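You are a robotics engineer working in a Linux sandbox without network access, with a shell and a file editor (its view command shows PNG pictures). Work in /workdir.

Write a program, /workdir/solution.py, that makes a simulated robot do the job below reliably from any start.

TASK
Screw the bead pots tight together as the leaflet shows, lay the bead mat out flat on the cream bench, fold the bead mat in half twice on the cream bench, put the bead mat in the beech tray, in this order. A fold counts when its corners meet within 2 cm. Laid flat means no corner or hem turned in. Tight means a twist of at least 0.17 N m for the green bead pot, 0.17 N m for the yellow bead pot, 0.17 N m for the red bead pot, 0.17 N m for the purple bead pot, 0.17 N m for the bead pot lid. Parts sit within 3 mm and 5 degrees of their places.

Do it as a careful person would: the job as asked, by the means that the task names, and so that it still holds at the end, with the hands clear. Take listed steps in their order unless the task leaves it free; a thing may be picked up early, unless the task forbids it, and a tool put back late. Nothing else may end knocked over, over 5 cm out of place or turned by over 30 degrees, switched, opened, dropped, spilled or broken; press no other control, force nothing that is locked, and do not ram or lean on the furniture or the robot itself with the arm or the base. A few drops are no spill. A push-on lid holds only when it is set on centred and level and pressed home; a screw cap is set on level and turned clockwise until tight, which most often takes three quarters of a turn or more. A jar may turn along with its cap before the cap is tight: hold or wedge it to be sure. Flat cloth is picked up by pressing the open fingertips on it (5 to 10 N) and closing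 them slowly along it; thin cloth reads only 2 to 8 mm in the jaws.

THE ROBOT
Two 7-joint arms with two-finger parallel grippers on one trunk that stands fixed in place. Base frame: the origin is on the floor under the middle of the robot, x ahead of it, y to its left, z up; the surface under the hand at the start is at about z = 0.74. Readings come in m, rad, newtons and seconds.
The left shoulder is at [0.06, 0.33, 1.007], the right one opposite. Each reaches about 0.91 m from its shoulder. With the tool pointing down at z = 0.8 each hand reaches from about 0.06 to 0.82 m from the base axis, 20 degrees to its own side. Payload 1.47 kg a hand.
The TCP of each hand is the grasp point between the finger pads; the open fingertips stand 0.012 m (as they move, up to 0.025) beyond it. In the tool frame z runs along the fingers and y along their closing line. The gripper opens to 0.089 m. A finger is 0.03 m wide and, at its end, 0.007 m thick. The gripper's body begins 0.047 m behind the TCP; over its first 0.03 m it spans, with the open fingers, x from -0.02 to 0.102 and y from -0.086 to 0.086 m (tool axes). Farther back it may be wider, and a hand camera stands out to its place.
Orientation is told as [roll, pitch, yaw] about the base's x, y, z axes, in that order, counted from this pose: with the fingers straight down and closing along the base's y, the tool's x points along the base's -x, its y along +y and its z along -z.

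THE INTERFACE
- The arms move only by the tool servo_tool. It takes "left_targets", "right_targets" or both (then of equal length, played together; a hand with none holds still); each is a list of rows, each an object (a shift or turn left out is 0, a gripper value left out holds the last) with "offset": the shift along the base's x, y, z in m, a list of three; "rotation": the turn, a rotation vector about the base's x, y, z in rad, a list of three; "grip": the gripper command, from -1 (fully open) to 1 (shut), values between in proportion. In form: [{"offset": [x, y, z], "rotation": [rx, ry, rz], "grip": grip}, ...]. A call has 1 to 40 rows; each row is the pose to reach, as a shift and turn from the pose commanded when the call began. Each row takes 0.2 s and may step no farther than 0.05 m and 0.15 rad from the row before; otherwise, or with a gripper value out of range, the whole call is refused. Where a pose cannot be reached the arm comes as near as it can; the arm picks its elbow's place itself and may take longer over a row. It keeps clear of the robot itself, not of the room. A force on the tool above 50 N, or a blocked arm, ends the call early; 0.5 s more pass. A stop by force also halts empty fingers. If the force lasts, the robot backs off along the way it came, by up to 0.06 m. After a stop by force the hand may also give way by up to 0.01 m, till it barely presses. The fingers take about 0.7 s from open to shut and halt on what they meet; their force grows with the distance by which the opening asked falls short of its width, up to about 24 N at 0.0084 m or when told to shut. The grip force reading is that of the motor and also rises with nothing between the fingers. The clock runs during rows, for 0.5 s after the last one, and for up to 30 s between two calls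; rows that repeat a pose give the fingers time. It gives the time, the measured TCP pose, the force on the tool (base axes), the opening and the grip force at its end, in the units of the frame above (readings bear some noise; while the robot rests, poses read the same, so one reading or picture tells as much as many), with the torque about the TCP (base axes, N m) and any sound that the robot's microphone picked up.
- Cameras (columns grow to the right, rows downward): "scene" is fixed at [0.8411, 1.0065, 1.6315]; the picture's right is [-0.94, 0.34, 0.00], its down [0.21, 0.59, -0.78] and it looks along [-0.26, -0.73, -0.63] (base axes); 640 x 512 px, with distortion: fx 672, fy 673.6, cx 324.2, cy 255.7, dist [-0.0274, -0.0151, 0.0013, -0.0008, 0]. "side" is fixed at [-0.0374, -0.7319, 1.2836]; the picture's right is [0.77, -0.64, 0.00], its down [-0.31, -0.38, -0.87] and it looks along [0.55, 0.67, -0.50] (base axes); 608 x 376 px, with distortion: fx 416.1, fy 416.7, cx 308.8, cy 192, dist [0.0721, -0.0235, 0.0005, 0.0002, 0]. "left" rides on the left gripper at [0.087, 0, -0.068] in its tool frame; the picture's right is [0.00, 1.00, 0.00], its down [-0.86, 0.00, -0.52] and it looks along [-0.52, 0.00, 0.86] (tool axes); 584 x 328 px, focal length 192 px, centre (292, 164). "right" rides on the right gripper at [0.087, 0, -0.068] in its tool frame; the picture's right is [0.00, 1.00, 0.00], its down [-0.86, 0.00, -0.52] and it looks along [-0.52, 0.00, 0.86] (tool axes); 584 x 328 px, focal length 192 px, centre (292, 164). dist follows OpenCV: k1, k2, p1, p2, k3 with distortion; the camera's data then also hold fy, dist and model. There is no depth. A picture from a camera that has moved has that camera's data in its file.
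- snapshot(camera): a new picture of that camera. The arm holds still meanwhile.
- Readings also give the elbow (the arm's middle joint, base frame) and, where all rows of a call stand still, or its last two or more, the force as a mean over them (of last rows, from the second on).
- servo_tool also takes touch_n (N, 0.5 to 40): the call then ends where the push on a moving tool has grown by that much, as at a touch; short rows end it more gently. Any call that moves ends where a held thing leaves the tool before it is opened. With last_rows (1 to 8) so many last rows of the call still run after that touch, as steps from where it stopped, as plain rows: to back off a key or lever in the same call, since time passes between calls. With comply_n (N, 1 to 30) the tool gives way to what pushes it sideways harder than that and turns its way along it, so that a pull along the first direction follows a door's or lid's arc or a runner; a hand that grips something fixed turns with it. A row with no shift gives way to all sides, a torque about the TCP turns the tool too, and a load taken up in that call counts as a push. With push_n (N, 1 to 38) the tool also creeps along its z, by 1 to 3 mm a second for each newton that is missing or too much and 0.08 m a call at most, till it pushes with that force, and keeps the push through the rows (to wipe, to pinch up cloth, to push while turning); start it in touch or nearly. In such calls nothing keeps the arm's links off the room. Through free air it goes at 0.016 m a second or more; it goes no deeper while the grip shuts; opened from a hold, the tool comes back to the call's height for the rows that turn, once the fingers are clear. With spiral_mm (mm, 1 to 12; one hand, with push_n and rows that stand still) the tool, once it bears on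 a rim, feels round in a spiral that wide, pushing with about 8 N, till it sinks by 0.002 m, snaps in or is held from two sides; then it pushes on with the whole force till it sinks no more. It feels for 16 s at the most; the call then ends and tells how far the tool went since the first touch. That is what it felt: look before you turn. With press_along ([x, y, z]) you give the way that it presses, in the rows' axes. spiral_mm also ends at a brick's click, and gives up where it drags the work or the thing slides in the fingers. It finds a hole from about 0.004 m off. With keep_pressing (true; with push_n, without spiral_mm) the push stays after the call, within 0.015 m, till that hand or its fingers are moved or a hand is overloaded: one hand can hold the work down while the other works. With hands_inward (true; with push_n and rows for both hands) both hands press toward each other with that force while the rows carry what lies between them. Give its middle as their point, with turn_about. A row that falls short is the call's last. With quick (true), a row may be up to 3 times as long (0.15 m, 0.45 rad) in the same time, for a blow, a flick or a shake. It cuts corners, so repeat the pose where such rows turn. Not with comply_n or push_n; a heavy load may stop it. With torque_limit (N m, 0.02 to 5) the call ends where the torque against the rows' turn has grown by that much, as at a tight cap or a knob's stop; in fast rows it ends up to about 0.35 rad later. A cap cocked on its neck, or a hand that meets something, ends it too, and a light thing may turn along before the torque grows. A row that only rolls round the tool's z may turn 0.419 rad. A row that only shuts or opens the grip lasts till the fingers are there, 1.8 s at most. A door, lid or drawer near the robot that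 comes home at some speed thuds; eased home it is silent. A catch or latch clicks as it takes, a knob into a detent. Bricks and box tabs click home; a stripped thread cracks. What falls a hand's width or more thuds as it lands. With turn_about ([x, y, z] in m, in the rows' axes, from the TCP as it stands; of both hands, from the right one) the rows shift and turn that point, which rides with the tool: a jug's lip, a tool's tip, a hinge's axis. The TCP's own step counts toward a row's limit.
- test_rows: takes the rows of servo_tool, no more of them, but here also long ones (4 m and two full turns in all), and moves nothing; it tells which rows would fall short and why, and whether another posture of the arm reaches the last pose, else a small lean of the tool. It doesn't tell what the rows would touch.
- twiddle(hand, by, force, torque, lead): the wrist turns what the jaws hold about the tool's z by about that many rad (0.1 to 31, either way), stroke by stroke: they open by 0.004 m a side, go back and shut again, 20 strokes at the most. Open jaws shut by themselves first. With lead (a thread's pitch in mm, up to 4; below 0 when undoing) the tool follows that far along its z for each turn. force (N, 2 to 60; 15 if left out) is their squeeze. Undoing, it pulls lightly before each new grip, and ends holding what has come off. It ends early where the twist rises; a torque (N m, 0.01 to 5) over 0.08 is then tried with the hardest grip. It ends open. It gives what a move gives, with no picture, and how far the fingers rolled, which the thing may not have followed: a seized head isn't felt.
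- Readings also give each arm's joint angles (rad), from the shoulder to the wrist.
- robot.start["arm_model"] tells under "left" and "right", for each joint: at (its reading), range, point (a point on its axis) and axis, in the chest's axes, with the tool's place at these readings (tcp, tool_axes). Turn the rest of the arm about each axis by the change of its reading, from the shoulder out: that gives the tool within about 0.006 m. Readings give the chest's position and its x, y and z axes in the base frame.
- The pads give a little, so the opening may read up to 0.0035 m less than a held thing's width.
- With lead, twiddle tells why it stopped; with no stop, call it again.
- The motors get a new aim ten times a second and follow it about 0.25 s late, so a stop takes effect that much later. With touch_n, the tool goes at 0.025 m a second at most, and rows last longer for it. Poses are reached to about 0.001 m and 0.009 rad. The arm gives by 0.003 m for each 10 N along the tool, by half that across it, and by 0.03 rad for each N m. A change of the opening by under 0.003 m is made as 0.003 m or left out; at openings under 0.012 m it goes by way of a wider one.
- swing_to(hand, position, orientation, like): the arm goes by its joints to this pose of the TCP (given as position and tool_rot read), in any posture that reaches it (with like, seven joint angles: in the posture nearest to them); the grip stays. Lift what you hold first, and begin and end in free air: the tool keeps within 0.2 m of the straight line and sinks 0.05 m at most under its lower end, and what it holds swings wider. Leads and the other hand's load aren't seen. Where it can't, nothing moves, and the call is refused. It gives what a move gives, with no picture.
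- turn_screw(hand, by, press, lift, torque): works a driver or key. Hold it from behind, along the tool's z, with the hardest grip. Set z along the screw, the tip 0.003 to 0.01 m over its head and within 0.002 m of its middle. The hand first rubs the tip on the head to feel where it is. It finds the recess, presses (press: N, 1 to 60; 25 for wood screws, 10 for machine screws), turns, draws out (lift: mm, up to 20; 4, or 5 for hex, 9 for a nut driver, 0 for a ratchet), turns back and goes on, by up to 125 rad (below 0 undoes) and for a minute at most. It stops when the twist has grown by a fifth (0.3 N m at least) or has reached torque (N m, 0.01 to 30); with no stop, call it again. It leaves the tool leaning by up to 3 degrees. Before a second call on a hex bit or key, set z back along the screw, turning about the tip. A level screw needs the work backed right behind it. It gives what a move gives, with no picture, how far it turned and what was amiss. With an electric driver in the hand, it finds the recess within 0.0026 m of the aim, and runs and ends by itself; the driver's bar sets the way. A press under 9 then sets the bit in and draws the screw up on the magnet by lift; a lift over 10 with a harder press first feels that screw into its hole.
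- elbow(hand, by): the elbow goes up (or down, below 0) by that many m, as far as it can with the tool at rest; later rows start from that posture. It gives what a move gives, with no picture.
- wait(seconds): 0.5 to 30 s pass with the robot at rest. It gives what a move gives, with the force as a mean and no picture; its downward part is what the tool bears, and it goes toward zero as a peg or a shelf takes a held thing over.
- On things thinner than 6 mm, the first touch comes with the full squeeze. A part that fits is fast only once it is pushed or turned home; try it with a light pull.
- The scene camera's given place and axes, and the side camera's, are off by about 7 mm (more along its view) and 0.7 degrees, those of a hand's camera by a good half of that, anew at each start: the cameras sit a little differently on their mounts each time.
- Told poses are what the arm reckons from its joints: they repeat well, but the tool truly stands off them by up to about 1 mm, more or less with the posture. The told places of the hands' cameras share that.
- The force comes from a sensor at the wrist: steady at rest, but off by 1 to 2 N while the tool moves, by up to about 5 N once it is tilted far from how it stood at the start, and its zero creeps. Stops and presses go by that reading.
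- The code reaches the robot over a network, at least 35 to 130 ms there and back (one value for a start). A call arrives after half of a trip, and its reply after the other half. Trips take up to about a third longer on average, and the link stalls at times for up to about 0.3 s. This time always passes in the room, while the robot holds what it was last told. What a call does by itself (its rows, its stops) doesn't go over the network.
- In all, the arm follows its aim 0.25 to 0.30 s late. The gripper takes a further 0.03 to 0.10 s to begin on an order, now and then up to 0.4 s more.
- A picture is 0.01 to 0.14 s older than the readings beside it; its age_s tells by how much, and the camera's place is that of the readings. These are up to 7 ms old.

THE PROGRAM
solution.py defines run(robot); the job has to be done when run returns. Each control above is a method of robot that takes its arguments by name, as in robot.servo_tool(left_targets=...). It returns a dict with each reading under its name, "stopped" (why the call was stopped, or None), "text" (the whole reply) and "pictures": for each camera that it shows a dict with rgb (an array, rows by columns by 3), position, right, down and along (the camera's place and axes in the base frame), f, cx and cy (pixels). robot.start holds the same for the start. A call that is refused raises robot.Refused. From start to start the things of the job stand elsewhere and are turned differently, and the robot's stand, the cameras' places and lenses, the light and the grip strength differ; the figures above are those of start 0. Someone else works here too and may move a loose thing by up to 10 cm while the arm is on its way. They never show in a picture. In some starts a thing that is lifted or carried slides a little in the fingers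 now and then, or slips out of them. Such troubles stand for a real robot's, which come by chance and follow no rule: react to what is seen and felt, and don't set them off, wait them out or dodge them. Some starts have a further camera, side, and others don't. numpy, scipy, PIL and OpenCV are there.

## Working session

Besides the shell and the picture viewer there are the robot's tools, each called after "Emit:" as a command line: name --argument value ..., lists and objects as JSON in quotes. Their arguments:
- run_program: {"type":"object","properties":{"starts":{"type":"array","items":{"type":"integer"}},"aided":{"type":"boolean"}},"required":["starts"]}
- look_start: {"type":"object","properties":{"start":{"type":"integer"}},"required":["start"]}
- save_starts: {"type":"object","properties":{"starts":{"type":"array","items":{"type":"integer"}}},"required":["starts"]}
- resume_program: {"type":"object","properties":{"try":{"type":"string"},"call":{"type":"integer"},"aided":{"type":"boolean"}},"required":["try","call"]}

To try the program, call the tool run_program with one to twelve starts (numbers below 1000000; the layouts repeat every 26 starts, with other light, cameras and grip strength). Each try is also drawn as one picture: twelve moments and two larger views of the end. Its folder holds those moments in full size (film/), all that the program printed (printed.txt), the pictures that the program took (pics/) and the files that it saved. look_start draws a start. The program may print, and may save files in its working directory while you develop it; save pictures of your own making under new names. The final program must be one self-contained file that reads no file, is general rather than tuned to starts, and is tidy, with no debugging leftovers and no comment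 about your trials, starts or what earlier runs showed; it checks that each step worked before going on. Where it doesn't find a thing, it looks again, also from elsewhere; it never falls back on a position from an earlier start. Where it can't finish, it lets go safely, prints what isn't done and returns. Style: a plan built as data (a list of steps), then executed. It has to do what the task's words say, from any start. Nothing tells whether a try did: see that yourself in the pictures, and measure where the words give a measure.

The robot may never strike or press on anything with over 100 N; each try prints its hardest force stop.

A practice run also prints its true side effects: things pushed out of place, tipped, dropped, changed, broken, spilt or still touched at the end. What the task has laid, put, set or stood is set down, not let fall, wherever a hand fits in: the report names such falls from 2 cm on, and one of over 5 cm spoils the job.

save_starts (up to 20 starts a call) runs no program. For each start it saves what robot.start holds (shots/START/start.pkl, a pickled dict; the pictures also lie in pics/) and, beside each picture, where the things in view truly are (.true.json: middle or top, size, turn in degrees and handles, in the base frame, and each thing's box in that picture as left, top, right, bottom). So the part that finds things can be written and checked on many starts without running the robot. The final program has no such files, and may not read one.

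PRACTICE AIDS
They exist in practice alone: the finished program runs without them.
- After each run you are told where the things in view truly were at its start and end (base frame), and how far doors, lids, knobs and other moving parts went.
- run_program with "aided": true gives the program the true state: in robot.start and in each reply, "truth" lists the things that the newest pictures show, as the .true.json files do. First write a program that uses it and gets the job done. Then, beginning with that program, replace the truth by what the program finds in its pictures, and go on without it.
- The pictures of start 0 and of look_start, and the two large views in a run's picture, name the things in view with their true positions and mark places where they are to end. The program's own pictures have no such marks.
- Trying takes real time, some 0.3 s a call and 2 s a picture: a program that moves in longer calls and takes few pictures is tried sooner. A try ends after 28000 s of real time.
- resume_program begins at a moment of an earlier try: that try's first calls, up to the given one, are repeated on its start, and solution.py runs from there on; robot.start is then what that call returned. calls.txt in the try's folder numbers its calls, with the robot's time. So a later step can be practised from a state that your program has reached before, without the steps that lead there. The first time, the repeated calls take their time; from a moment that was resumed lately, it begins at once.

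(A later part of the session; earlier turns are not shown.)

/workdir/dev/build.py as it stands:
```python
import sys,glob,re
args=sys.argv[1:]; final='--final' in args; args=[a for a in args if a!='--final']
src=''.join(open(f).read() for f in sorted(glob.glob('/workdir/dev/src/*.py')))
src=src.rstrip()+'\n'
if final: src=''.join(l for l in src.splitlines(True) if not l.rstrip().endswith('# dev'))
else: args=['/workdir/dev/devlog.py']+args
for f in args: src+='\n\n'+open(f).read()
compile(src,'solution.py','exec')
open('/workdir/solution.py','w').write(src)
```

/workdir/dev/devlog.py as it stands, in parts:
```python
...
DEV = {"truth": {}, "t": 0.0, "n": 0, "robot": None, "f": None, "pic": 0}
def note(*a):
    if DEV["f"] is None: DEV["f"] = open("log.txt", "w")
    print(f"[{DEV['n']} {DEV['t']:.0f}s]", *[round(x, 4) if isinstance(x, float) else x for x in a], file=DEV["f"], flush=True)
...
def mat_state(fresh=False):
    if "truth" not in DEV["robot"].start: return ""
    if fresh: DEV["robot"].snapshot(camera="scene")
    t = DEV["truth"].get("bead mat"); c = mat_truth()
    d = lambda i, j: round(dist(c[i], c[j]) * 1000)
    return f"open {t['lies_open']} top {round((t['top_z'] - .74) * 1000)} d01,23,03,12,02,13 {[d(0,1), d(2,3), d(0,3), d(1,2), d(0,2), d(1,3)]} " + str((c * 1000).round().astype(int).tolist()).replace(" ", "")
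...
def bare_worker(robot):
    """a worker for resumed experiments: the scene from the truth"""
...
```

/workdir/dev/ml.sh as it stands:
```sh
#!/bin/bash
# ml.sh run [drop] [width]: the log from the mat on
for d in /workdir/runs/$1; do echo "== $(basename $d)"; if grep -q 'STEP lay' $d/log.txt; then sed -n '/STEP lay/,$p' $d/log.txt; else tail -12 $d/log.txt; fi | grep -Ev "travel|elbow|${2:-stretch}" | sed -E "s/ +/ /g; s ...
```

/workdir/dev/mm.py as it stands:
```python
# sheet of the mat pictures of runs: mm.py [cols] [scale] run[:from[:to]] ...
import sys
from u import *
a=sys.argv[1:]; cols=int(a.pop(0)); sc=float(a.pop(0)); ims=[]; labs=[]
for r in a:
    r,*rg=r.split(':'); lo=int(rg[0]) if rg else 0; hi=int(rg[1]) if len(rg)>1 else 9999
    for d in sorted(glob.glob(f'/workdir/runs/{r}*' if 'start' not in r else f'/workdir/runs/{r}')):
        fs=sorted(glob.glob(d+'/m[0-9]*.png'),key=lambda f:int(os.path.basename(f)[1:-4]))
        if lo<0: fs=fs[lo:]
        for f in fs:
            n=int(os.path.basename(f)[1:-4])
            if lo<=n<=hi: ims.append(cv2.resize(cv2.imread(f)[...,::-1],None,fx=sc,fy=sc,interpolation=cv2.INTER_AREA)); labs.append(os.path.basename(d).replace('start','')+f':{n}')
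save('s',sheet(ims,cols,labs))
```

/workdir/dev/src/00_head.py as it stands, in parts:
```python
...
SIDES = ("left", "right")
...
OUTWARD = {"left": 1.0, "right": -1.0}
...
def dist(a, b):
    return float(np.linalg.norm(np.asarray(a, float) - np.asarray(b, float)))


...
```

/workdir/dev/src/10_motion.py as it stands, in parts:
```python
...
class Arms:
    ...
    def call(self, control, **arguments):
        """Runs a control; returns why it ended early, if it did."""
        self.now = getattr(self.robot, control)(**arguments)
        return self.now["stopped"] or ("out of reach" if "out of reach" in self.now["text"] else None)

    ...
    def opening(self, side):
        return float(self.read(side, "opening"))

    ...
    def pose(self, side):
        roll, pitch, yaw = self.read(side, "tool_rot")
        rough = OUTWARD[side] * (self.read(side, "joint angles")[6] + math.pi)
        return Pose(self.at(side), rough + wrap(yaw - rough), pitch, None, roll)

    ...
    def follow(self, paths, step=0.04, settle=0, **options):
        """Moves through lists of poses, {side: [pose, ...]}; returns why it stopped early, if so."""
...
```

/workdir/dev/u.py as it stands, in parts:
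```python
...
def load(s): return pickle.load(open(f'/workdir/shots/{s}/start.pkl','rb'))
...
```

View /workdir/view/s.png

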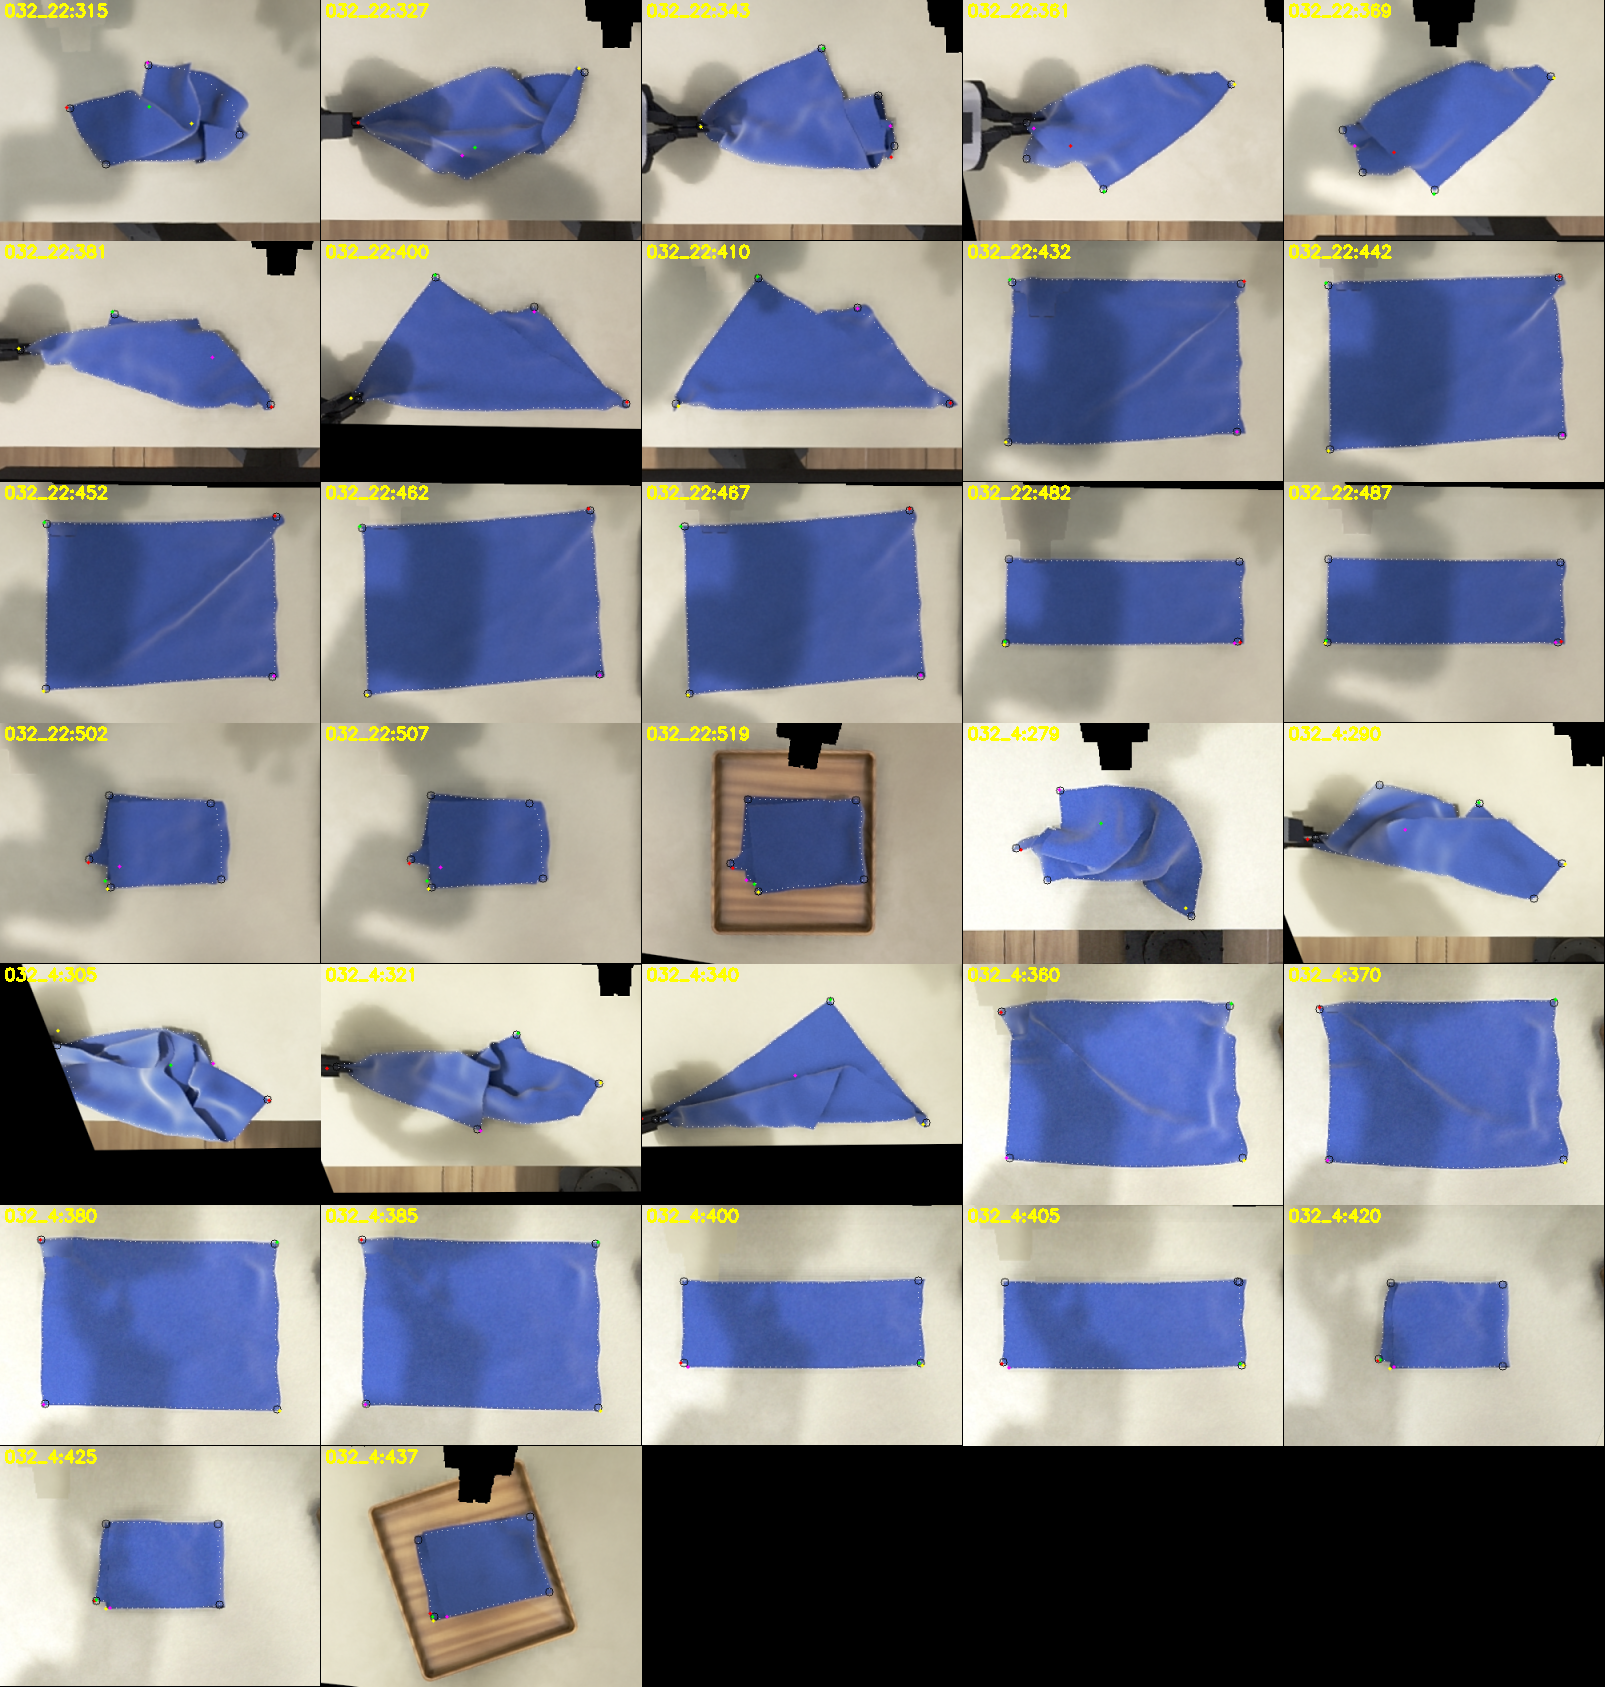

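```bash
cd /workdir/dev; rm -f ../view/s.png; python3 mm.py 7 0.6 032_start12 032_start15; python3 -c "
from PIL import Image; print(Image.open('/workdir/view/s.png').size)"
```

```text
(1687, 1629)
```

View /workdir/view/s.png

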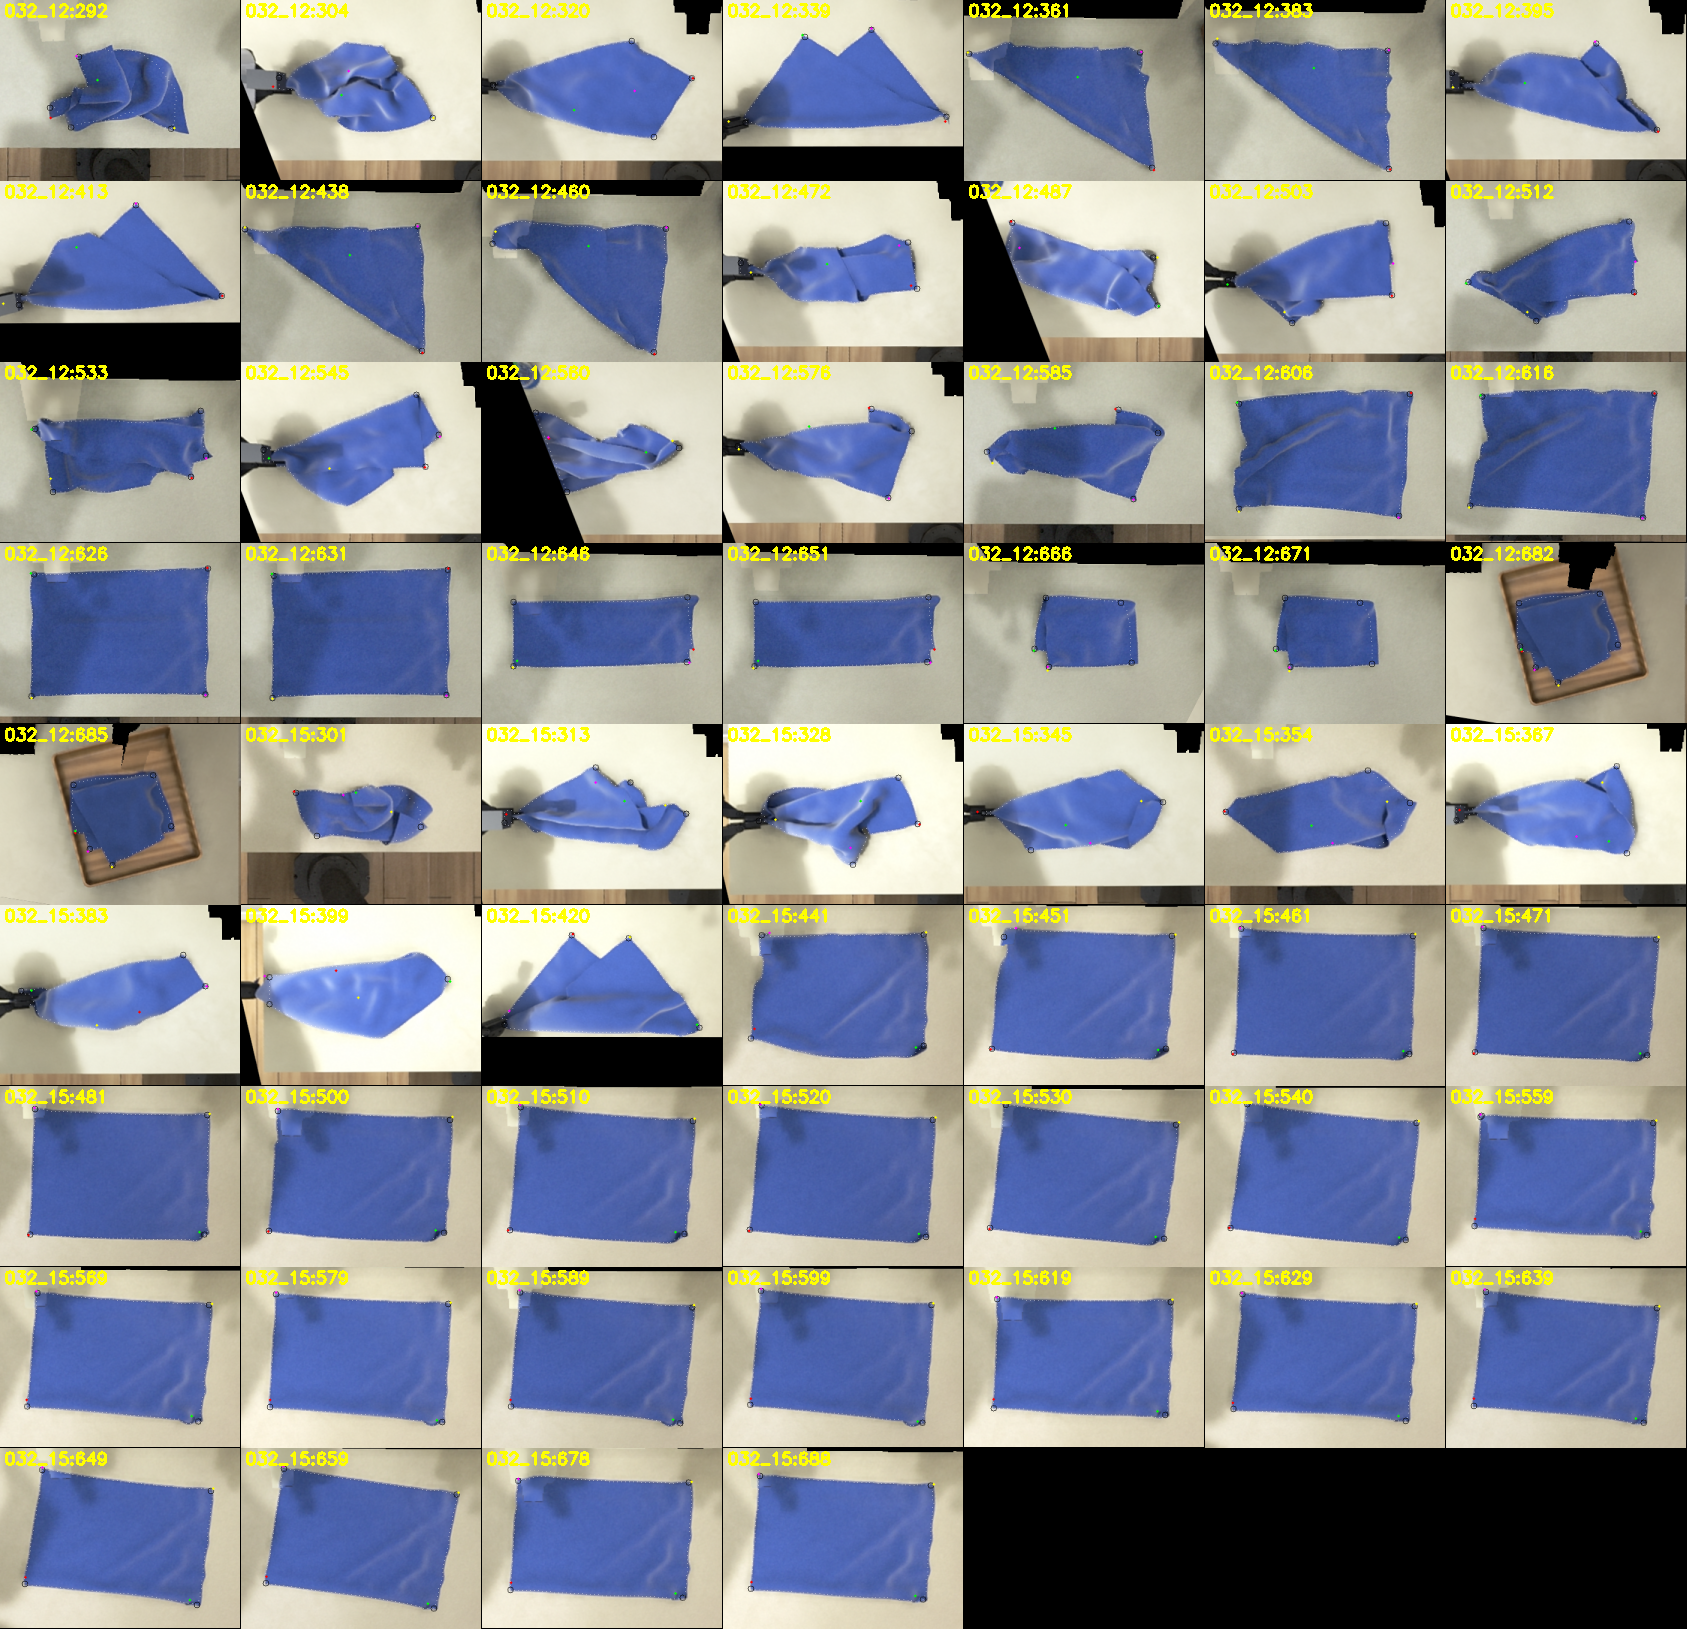

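```bash
cd /workdir/runs; nproc; for d in 032_*; do echo $d $(stat -c %y $d/solution.py | cut -c12-19) $(ls -t --time-style=full-iso -l $d/pics | sed -n '2p;$p' | awk '{print substr($7,1,8)}') $(stat -c %y $d/log.txt | cut -c12-19) $(tail -1 $d/log.txt | cut -c1-14); done; cd ../dev; ./ml.sh '032_start12' 'mat area|stretch|flat|hem|STEP' 135 | head -40
```

```text
2
032_start12 15:05:43 00:00:00 00:00:00 15:40:12 [687 1196s] EN
032_start15 15:05:43 00:00:00 00:00:00 15:34:07 [695 1168s] EN
032_start22 15:05:43 00:00:00 00:00:00 15:25:44 [521 856s] END
032_start4 15:05:43 00:00:00 00:00:00 15:22:20 [439 734s] END
== 032_start12
297 pinched {left: (0.0039,0.0361)}
299 hung open 0.12 top 463 [138,137,135,129,262,20] [[522,-54,423],[523,-113,298],[556,-199,207],[534,-97,296]]
301 laid open 0.36 top 46 [141,193,158,189,328,50] [[525,410,24],[508,272,1],[463,88,6],[556,257,1]]
304 kite 0.278 1.5708
312 pinched {left: (0.0028,0.0343)}
315 hung open 0.13 top 436 [188,292,114,207,376,97] [[589,-159,54],[507,-149,223],[531,-77,416],[510,-127,129]]
317 laid open 0.54 top 29 [246,312,119,197,428,127] [[543,-39,5],[479,198,1],[525,389,7],[517,77,1]]
320 kite 0.3967 1.6033
324 pinched {right: (0.0032,0.0333)}
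331 hung open 0.13 top 262 [337,347,246,234,434,139] [[705,-184,262],[708,90,65],[705,249,236],[719,-48,58]]
333 laid open 0.56 top 32 [324,345,226,231,434,138] [[455,-184,32],[623,91,1],[454,249,7],[632,-47,2]]
343 pinched {right: (0.0023,0.0329)}
349 hung open 0.27 top 274 [202,332,178,232,422,125] [[369,-208,81],[422,-51,197],[402,171,263],[397,-161,250]]
351 laid open 0.51 top 21 [241,334,230,225,443,122] [[466,-206,1],[648,-48,1],[696,172,6],[692,-162,1]]
366 pinched {left: (0.0032,0.0336),right: (0.0023,0.032)}
373 hung open 0.27 top 274 [196,288,178,191,378,113] [[372,-188,73],[406,-45,203],[407,137,262],[406,-150,244]]
375 laid open 0.52 top 23 [253,298,240,177,408,133] [[458,-190,1],[657,-33,1],[701,138,6],[696,-160,1]]
388 pinched {left: (0.0071,0.0317)}
390 hung open 0.09 top 442 [210,290,129,162,363,139] [[467,-134,69],[526,-129,270],[524,-73,422],[573,-118,140]]
392 laid open 0.43 top 31 [284,299,220,144,420,164] [[433,-19,3],[530,248,1],[522,391,15],[613,107,1]]
395 kite 0.3865 1.0959
399 pinched {right: (0.0113,0.0331)}
405 hung open 0.14 top 264 [326,343,252,211,439,141] [[695,-198,241],[699,93,94],[696,241,244],[703,-39,46]]
407 laid open 0.53 top 35 [316,333,254,186,442,148] [[454,-202,11],[561,95,1],[446,240,17],[641,-30,5]]
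417 pinched {right: (0.0012,0.0323)}
427 hung open 0.21 top 286 [212,347,183,213,416,152] [[355,-172,56],[373,-16,198],[399,183,269],[396,-162,234]]
429 laid open 0.53 top 30 [244,348,255,218,435,150] [[447,-175,1],[641,-27,1],[693,184,14],[702,-164,4]]
443 pinched {left: (0.0023,0.0339),right: (0.0021,0.0319)}
450 hung open 0.25 top 273 [207,311,194,192,379,130] [[349,-176,69],[399,-36,213],[404,152,251],[399,-159,256]]
452 laid open 0.54 top 28 [252,311,243,186,398,131] [[451,-159,1],[668,-31,1],[700,152,0],[694,-159,1]]
465 pinched {left: (0.0032,0.0336)}
467 hung open 0.09 top 454 [218,306,82,139,353,167] [[537,-84,79],[541,-109,296],[528,-86,432],[564,-139,133]]
469 laid open 0.34 top 40 [173,303,85,156,324,148] [[499,54,1],[542,222,1],[525,376,22],[580,79,1]]
472 kite 0.3178 1.6414
480 pinched {left: (0.0108,0.0352)}
482 hung open 0.11 top 432 [283,269,75,75,317,242] [[551,-42,380],[484,30,115],[541,67,83],[545,26,349]]
484 laid open 0.39 top 37 [340,277,55,98,301,303] [[610,475,5],[440,180,8],[538,183,1],[557,459,5]]
487 kite 0.3115 1.5456
495 pinched {left: (0.0048,0.0356)}
```

```bash
cd /workdir; python3 - <<'E'
import json,glob
f=sorted(glob.glob('shots/22/*.true.json')+glob.glob('shots/22/pics/*.true.json'))[0]
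for t in json.load(open(f)):
    if 'mat' in t['name']: print(t)
E
cat runs/032_start22/printed.txt | tail -20 | cut -c1-400
```

```text
The job is done.Traceback (most recent call last):
  File "<stdin>", line 4, in <module>
TypeError: string indices must be integers, not 'str'
```

```bash
cd /workdir/dev; sed -n '294,300p;345,351p' ../runs/032_start12/calls.txt | cut -c1-150; ls ../shots/12 ../shots/12/pics 2>/dev/null | tr '\n' ' '
cat > x/lib.py <<'E'
def side_shot(robot, name, at, size=(150, 200)):
    try: p = robot.snapshot(camera="side")["pictures"]
    except robot.Refused: p = robot.snapshot(camera="scene")["pictures"]
    p = list(p.values())[0]
    d = np.array(at) - p["position"]; u = p["cx"] + p["f"] * (d @ p["right"]) / (d @ p["along"]); v = p["cy"] + p["f"] * (d @ p["down"]) / (d @ p["along"])
    im = cv2.getRectSubPix(np.ascontiguousarray(p["rgb"]), size, (float(u), float(v)))
    cv2.imwrite(f"m{DEV['n']:03d}.png", cv2.resize(im, None, fx=2, fy=2, interpolation=cv2.INTER_CUBIC)[..., ::-1]); note(name, mat_state())
def quick(a, sides, offs, rots=None):
    rots = rots or [(0, 0, 0)] * len(offs)
    return a.call("servo_tool", quick=True, **{s + "_targets": [{"offset": list(map(float, o)), "rotation": list(map(float, r))} for o, r in zip(offs, rots)] for s in sides})
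E
cat > x/a1.py <<'E'
def MAIN(robot):
    w = bare_worker(robot); a = w.arms
    sides = [s for s in SIDES if 0.001 < a.opening(s) < 0.015]
    at = np.mean([a.at(s) for s in sides], 0) - (0, 0, .17)
    side_shot(robot, "start", at)
    a.call("wait", seconds=3); side_shot(robot, "waited", at)
    Z = (0, 0, 0)
    quick(a, sides, [(0, 0, .12), Z] * 3 + [Z] * 2); side_shot(robot, "vertical", at)
    quick(a, sides, [(.07, 0, 0), (-.07, 0, 0)] * 3 + [Z] * 3); side_shot(robot, "x fast", at)
    quick(a, sides, [(0, 0, 0), (.12, 0, .04), (0, 0, 0), (-.12, 0, .04)] * 2 + [Z] * 3); side_shot(robot, "x slow", at)
    quick(a, sides, [(0, 0, .14), (0, 0, .14), Z, Z] * 3); side_shot(robot, "vertical 2", at)
    note([a.opening(s) for s in sides])
E
python3 build.py x/lib.py x/a1.py
```

```text
294 372.7 s servo_tool
295 374.3 s servo_tool
296 383.2 s servo_tool
297 384.8 s servo_tool
298 391.7 s servo_tool
299 391.8 s snapshot
300 397.8 s servo_tool
345 495.4 s servo_tool
346 496.6 s servo_tool
347 497.8 s servo_tool
348 498.9 s servo_tool
349 499.0 s snapshot
350 503.5 s servo_tool
351 503.5 s snapshot
../shots/12: pics start.pkl  ../shots/12/pics: 000_left.json 000_left.png 000_left.true.json 000_right.json 000_right.png 000_right.true.json 000_scene.json 000_scene.png 000_scene.true.json 000_side.json 000_side.png 000_side.true.json 
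```

Emit:
resume_program --try "032_start12" --call 299 --aided true

```text
start 12: the program ran to its end; ended at 401 s after 16 calls; force stops 0; side effects: bm mat is still touched; picture: runs/033_start12/film.png
truly, at the start (base frame, m): blue bead pot middle [0.65, 0.034, 0.756], turned 87.0 degrees; green bead pot middle [0.614, -0.092, 0.756], turned -127.0 degrees; yellow bead pot middle [0.699, 0.273, 0.756], turned -32.0 degrees; red bead pot middle [0.618, 0.114, 0.756], turned -32.0 degrees; purple bead pot middle [0.725, 0.039, 0.756], turned -106.0 degrees; bead pot lid middle [0.855, 0.272, 0.747], turned -128.0 degrees; bead mat middle [0.482, 0.24, 0.757], its own corners [[0.438, 0.358, 0.755], [0.514, 0.264, 0.749], [0.418, 0.111, 0.78], [0.562, 0.306, 0.741]], 31% lying open; cream bench top [0.687, -0.04, 0.74], turned -90.0 degrees; beech tray top [0.659, -0.433, 0.745], turned -76.0 degrees
truly, at the end (base frame, m): blue bead pot middle [0.694, 0.517, 0.756], turned -1.0 degrees; green bead pot middle [0.694, 0.517, 0.782], turned 148.0 degrees; yellow bead pot middle [0.694, 0.517, 0.808], turned -137.0 degrees; red bead pot middle [0.694, 0.517, 0.834], turned -148.0 degrees; purple bead pot middle [0.694, 0.517, 0.86], turned 173.0 degrees; bead pot lid middle [0.694, 0.517, 0.877], turned 118.0 degrees; bead mat middle [0.539, -0.143, 1.143], its own corners [[0.523, -0.052, 1.203], [0.522, -0.113, 1.077], [0.557, -0.191, 0.987], [0.538, -0.094, 1.076]], 12% lying open; cream bench top [0.687, -0.04, 0.74], turned -90.0 degrees; beech tray top [0.659, -0.433, 0.745], turned -76.0 degrees; beech tray middle [0.659, -0.433, 0.752], turned -76.0 degrees
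```

Emit:
resume_program --try "032_start12" --call 349 --aided true

```text
start 12: the program ran to its end; ended at 514 s after 16 calls; force stops 0; side effects: bm mat is still touched; picture: runs/034_start12/film.png
truly, at the start (base frame, m): blue bead pot middle [0.65, 0.034, 0.756], turned 87.0 degrees; green bead pot middle [0.614, -0.092, 0.756], turned -127.0 degrees; yellow bead pot middle [0.699, 0.273, 0.756], turned -32.0 degrees; red bead pot middle [0.618, 0.114, 0.756], turned -32.0 degrees; purple bead pot middle [0.725, 0.039, 0.756], turned -106.0 degrees; bead pot lid middle [0.855, 0.272, 0.747], turned -128.0 degrees; bead mat middle [0.482, 0.24, 0.757], its own corners [[0.438, 0.358, 0.755], [0.514, 0.264, 0.749], [0.418, 0.111, 0.78], [0.562, 0.306, 0.741]], 31% lying open; cream bench top [0.687, -0.04, 0.74], turned -90.0 degrees; beech tray top [0.659, -0.433, 0.745], turned -76.0 degrees
truly, at the end (base frame, m): blue bead pot middle [0.694, 0.517, 0.756], turned -1.0 degrees; green bead pot middle [0.694, 0.517, 0.782], turned 148.0 degrees; yellow bead pot middle [0.694, 0.517, 0.808], turned -137.0 degrees; red bead pot middle [0.694, 0.517, 0.834], turned -148.0 degrees; purple bead pot middle [0.694, 0.517, 0.86], turned 173.0 degrees; bead pot lid middle [0.694, 0.517, 0.877], turned 118.0 degrees; bead mat middle [0.368, -0.043, 0.956], its own corners [[0.343, -0.197, 0.816], [0.41, -0.053, 0.923], [0.4, 0.171, 1.004], [0.396, -0.163, 0.992]], 24% lying open; cream bench top [0.687, -0.04, 0.74], turned -90.0 degrees; beech tray top [0.659, -0.433, 0.745], turned -76.0 degrees
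```

```bash
cd /workdir/dev; ./ml.sh '03[34]_*'; rm -f ../view/s.png; python3 mm.py 6 0.8 033 034
```

```text
== 033_start12
4 start open 0.12 top 463 [138,128,135,126,256,24] [[522,-54,423],[518,-113,298],[565,-187,208],[537,-98,296]]
6 waited open 0.12 top 463 [140,132,135,124,259,23] [[522,-54,423],[521,-115,297],[557,-194,208],[536,-98,296]]
8 vertical open 0.13 top 501 [138,136,133,130,259,29] [[521,-53,461],[514,-111,336],[561,-193,247],[536,-92,335]]
10 x fast open 0.12 top 500 [142,135,134,121,260,25] [[522,-53,461],[526,-116,334],[553,-193,244],[537,-94,334]]
12 x slow open 0.12 top 500 [140,133,135,125,259,25] [[523,-53,461],[522,-114,335],[559,-192,245],[538,-95,334]]
14 vertical 2 open 0.12 top 502 [140,133,135,124,259,25] [[523,-52,463],[522,-113,337],[557,-191,247],[538,-94,336]]
14 [0.0039]
16 END B[694,517,16]/0 26:211 26:285 26:11 26:39 17:55 top[0,0]/0 cpu 0.9653
== 034_start12
4 start open 0.27 top 274 [203,332,179,233,423,125] [[365,-209,81],[421,-51,196],[402,171,263],[397,-161,250]]
6 waited open 0.27 top 274 [202,332,178,233,422,125] [[368,-208,81],[421,-51,196],[402,171,263],[397,-161,250]]
8 vertical open 0.27 top 274 [198,334,177,236,418,128] [[364,-204,82],[427,-53,193],[401,171,262],[396,-163,251]]
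10 x fast open 0.24 top 273 [177,333,176,239,410,125] [[382,-195,78],[397,-55,185],[402,171,262],[396,-162,250]]
12 x slow open 0.32 top 274 [234,333,204,237,416,136] [[269,-186,93],[436,-51,186],[401,170,264],[396,-163,251]]
14 vertical 2 open 0.25 top 274 [194,333,184,237,415,133] [[354,-197,76],[424,-52,185],[400,170,264],[396,-163,252]]
14 [0.0028,0.0023]
16 END B[694,517,16]/0 26:211 26:285 26:11 26:39 17:55 top[0,0]/0 cpu 1.0168
```

View /workdir/view/s.png

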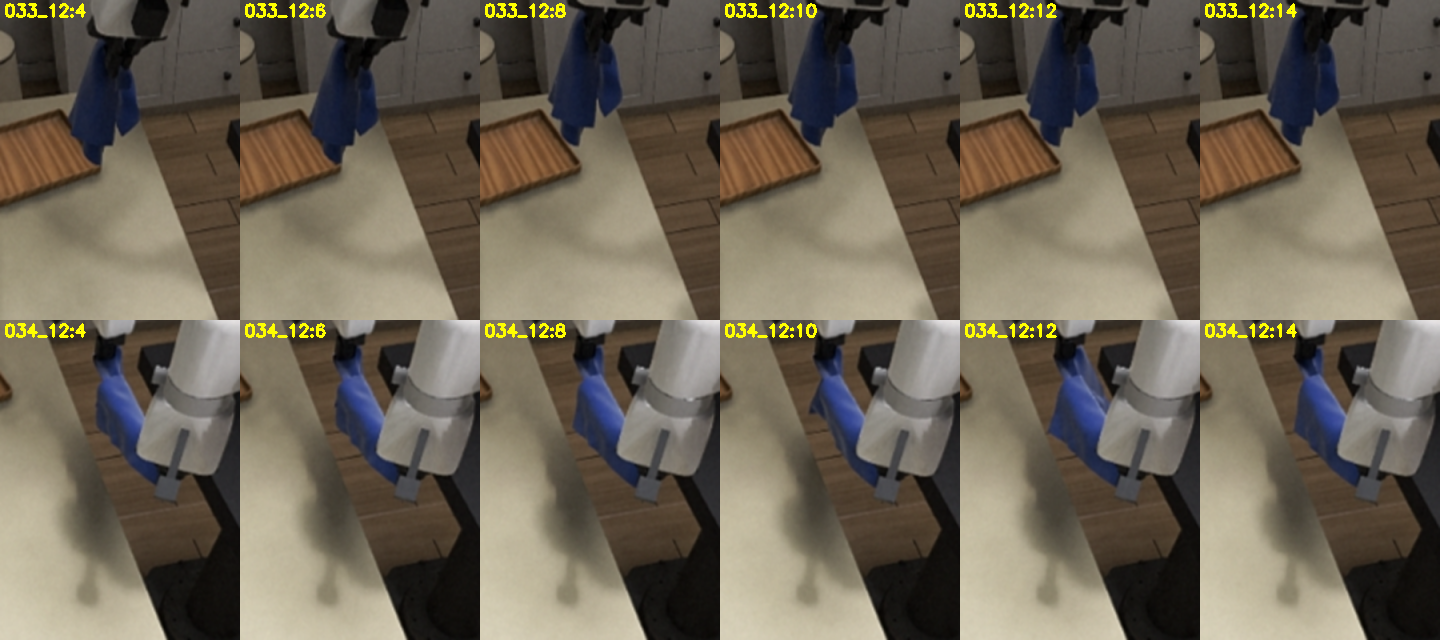

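```bash
cd /workdir/dev; cat > x/a2.py <<'E'
def MAIN(robot):
    w = bare_worker(robot); a = w.arms
    P = {s: a.pose(s) for s in SIDES}; mid = (P["left"].at + P["right"].at) / 2; at = mid - (0, 0, .1)
    note(P)
    def to(dy, dz, name):
        a.follow({s: [replace(P[s], at=mid + OUTWARD[s] * np.array([0, dy / 2, dz / 2]) + (0, 0, abs(dz) / 2))] for s in SIDES}, step=.03, settle=3); side_shot(robot, name, at)
    span = dist(P["left"].at, P["right"].at) - .005
    to(.17, -.22, "right high"); to(span, 0, "back")
    to(.17, 0, "slack"); to(span, 0, "back")
    to(.17, .22, "left high"); to(span, 0, "back")
E
python3 build.py x/lib.py x/a2.py
```

```text
(no output)
```

Emit:
resume_program --try "032_start12" --call 349 --aided true

```text
start 12: the program ran to its end; ended at 514 s after 17 calls; force stops 0; side effects: bm mat is still touched; picture: runs/035_start12/film.png
truly, at the start (base frame, m): blue bead pot middle [0.65, 0.034, 0.756], turned 87.0 degrees; green bead pot middle [0.614, -0.092, 0.756], turned -127.0 degrees; yellow bead pot middle [0.699, 0.273, 0.756], turned -32.0 degrees; red bead pot middle [0.618, 0.114, 0.756], turned -32.0 degrees; purple bead pot middle [0.725, 0.039, 0.756], turned -106.0 degrees; bead pot lid middle [0.855, 0.272, 0.747], turned -128.0 degrees; bead mat middle [0.482, 0.24, 0.757], its own corners [[0.438, 0.358, 0.755], [0.514, 0.264, 0.749], [0.418, 0.111, 0.78], [0.562, 0.306, 0.741]], 31% lying open; cream bench top [0.687, -0.04, 0.74], turned -90.0 degrees; beech tray top [0.659, -0.433, 0.745], turned -76.0 degrees
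truly, at the end (base frame, m): blue bead pot middle [0.694, 0.517, 0.756], turned -1.0 degrees; green bead pot middle [0.694, 0.517, 0.782], turned 148.0 degrees; yellow bead pot middle [0.694, 0.517, 0.808], turned -137.0 degrees; red bead pot middle [0.694, 0.517, 0.834], turned -148.0 degrees; purple bead pot middle [0.694, 0.517, 0.86], turned 173.0 degrees; bead pot lid middle [0.694, 0.517, 0.877], turned 118.0 degrees; bead mat middle [0.371, -0.045, 0.951], its own corners [[0.367, -0.212, 0.825], [0.421, -0.058, 0.94], [0.401, 0.169, 1.002], [0.396, -0.159, 0.99]], 25% lying open; cream bench top [0.687, -0.04, 0.74], turned -90.0 degrees; beech tray top [0.659, -0.433, 0.745], turned -76.0 degrees
```

```bash
cd /workdir/dev; ./ml.sh '035_*' xx 250; rm -f ../view/s.png; python3 mm.py 6 0.8 035
```

```text
== 035_start12
3 {left: Pose(at=array([0.3856,0.1459,1.0261]),yaw=(4.126185307179586),pitch=(-0.005),width=None,roll=(0.005)),right: Pose(at=array([ 0.3852,-0.1456,1.0248]),yaw=(-3.086),pitch=(0.004),width=None,roll=(0.003))}
5 right high open 0.18 top 493 [91,293,168,211,249,115] [[378,-136,306],[424,-78,359],[401,108,263],[397,-100,469]]
7 back open 0.27 top 275 [196,329,175,225,411,130] [[371,-200,84],[418,-45,194],[402,170,260],[397,-159,252]]
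9 slack open 0.21 top 274 [93,210,167,199,290,121] [[392,-120,85],[409,-49,142],[401,110,262],[397,-100,251]]
11 back open 0.28 top 274 [192,326,174,232,411,126] [[371,-201,83],[424,-51,190],[401,168,262],[396,-158,250]]
13 left high open 0.16 top 491 [162,311,185,217,373,137] [[357,25,121],[398,35,277],[402,110,481],[396,-100,252]]
15 back open 0.25 top 274 [202,328,176,236,422,116] [[365,-212,85],[424,-58,201],[401,169,262],[396,-159,250]]
17 END B[694,517,16]/0 26:211 26:285 26:11 26:39 17:55 top[0,0]/0 cpu 0.6987
```

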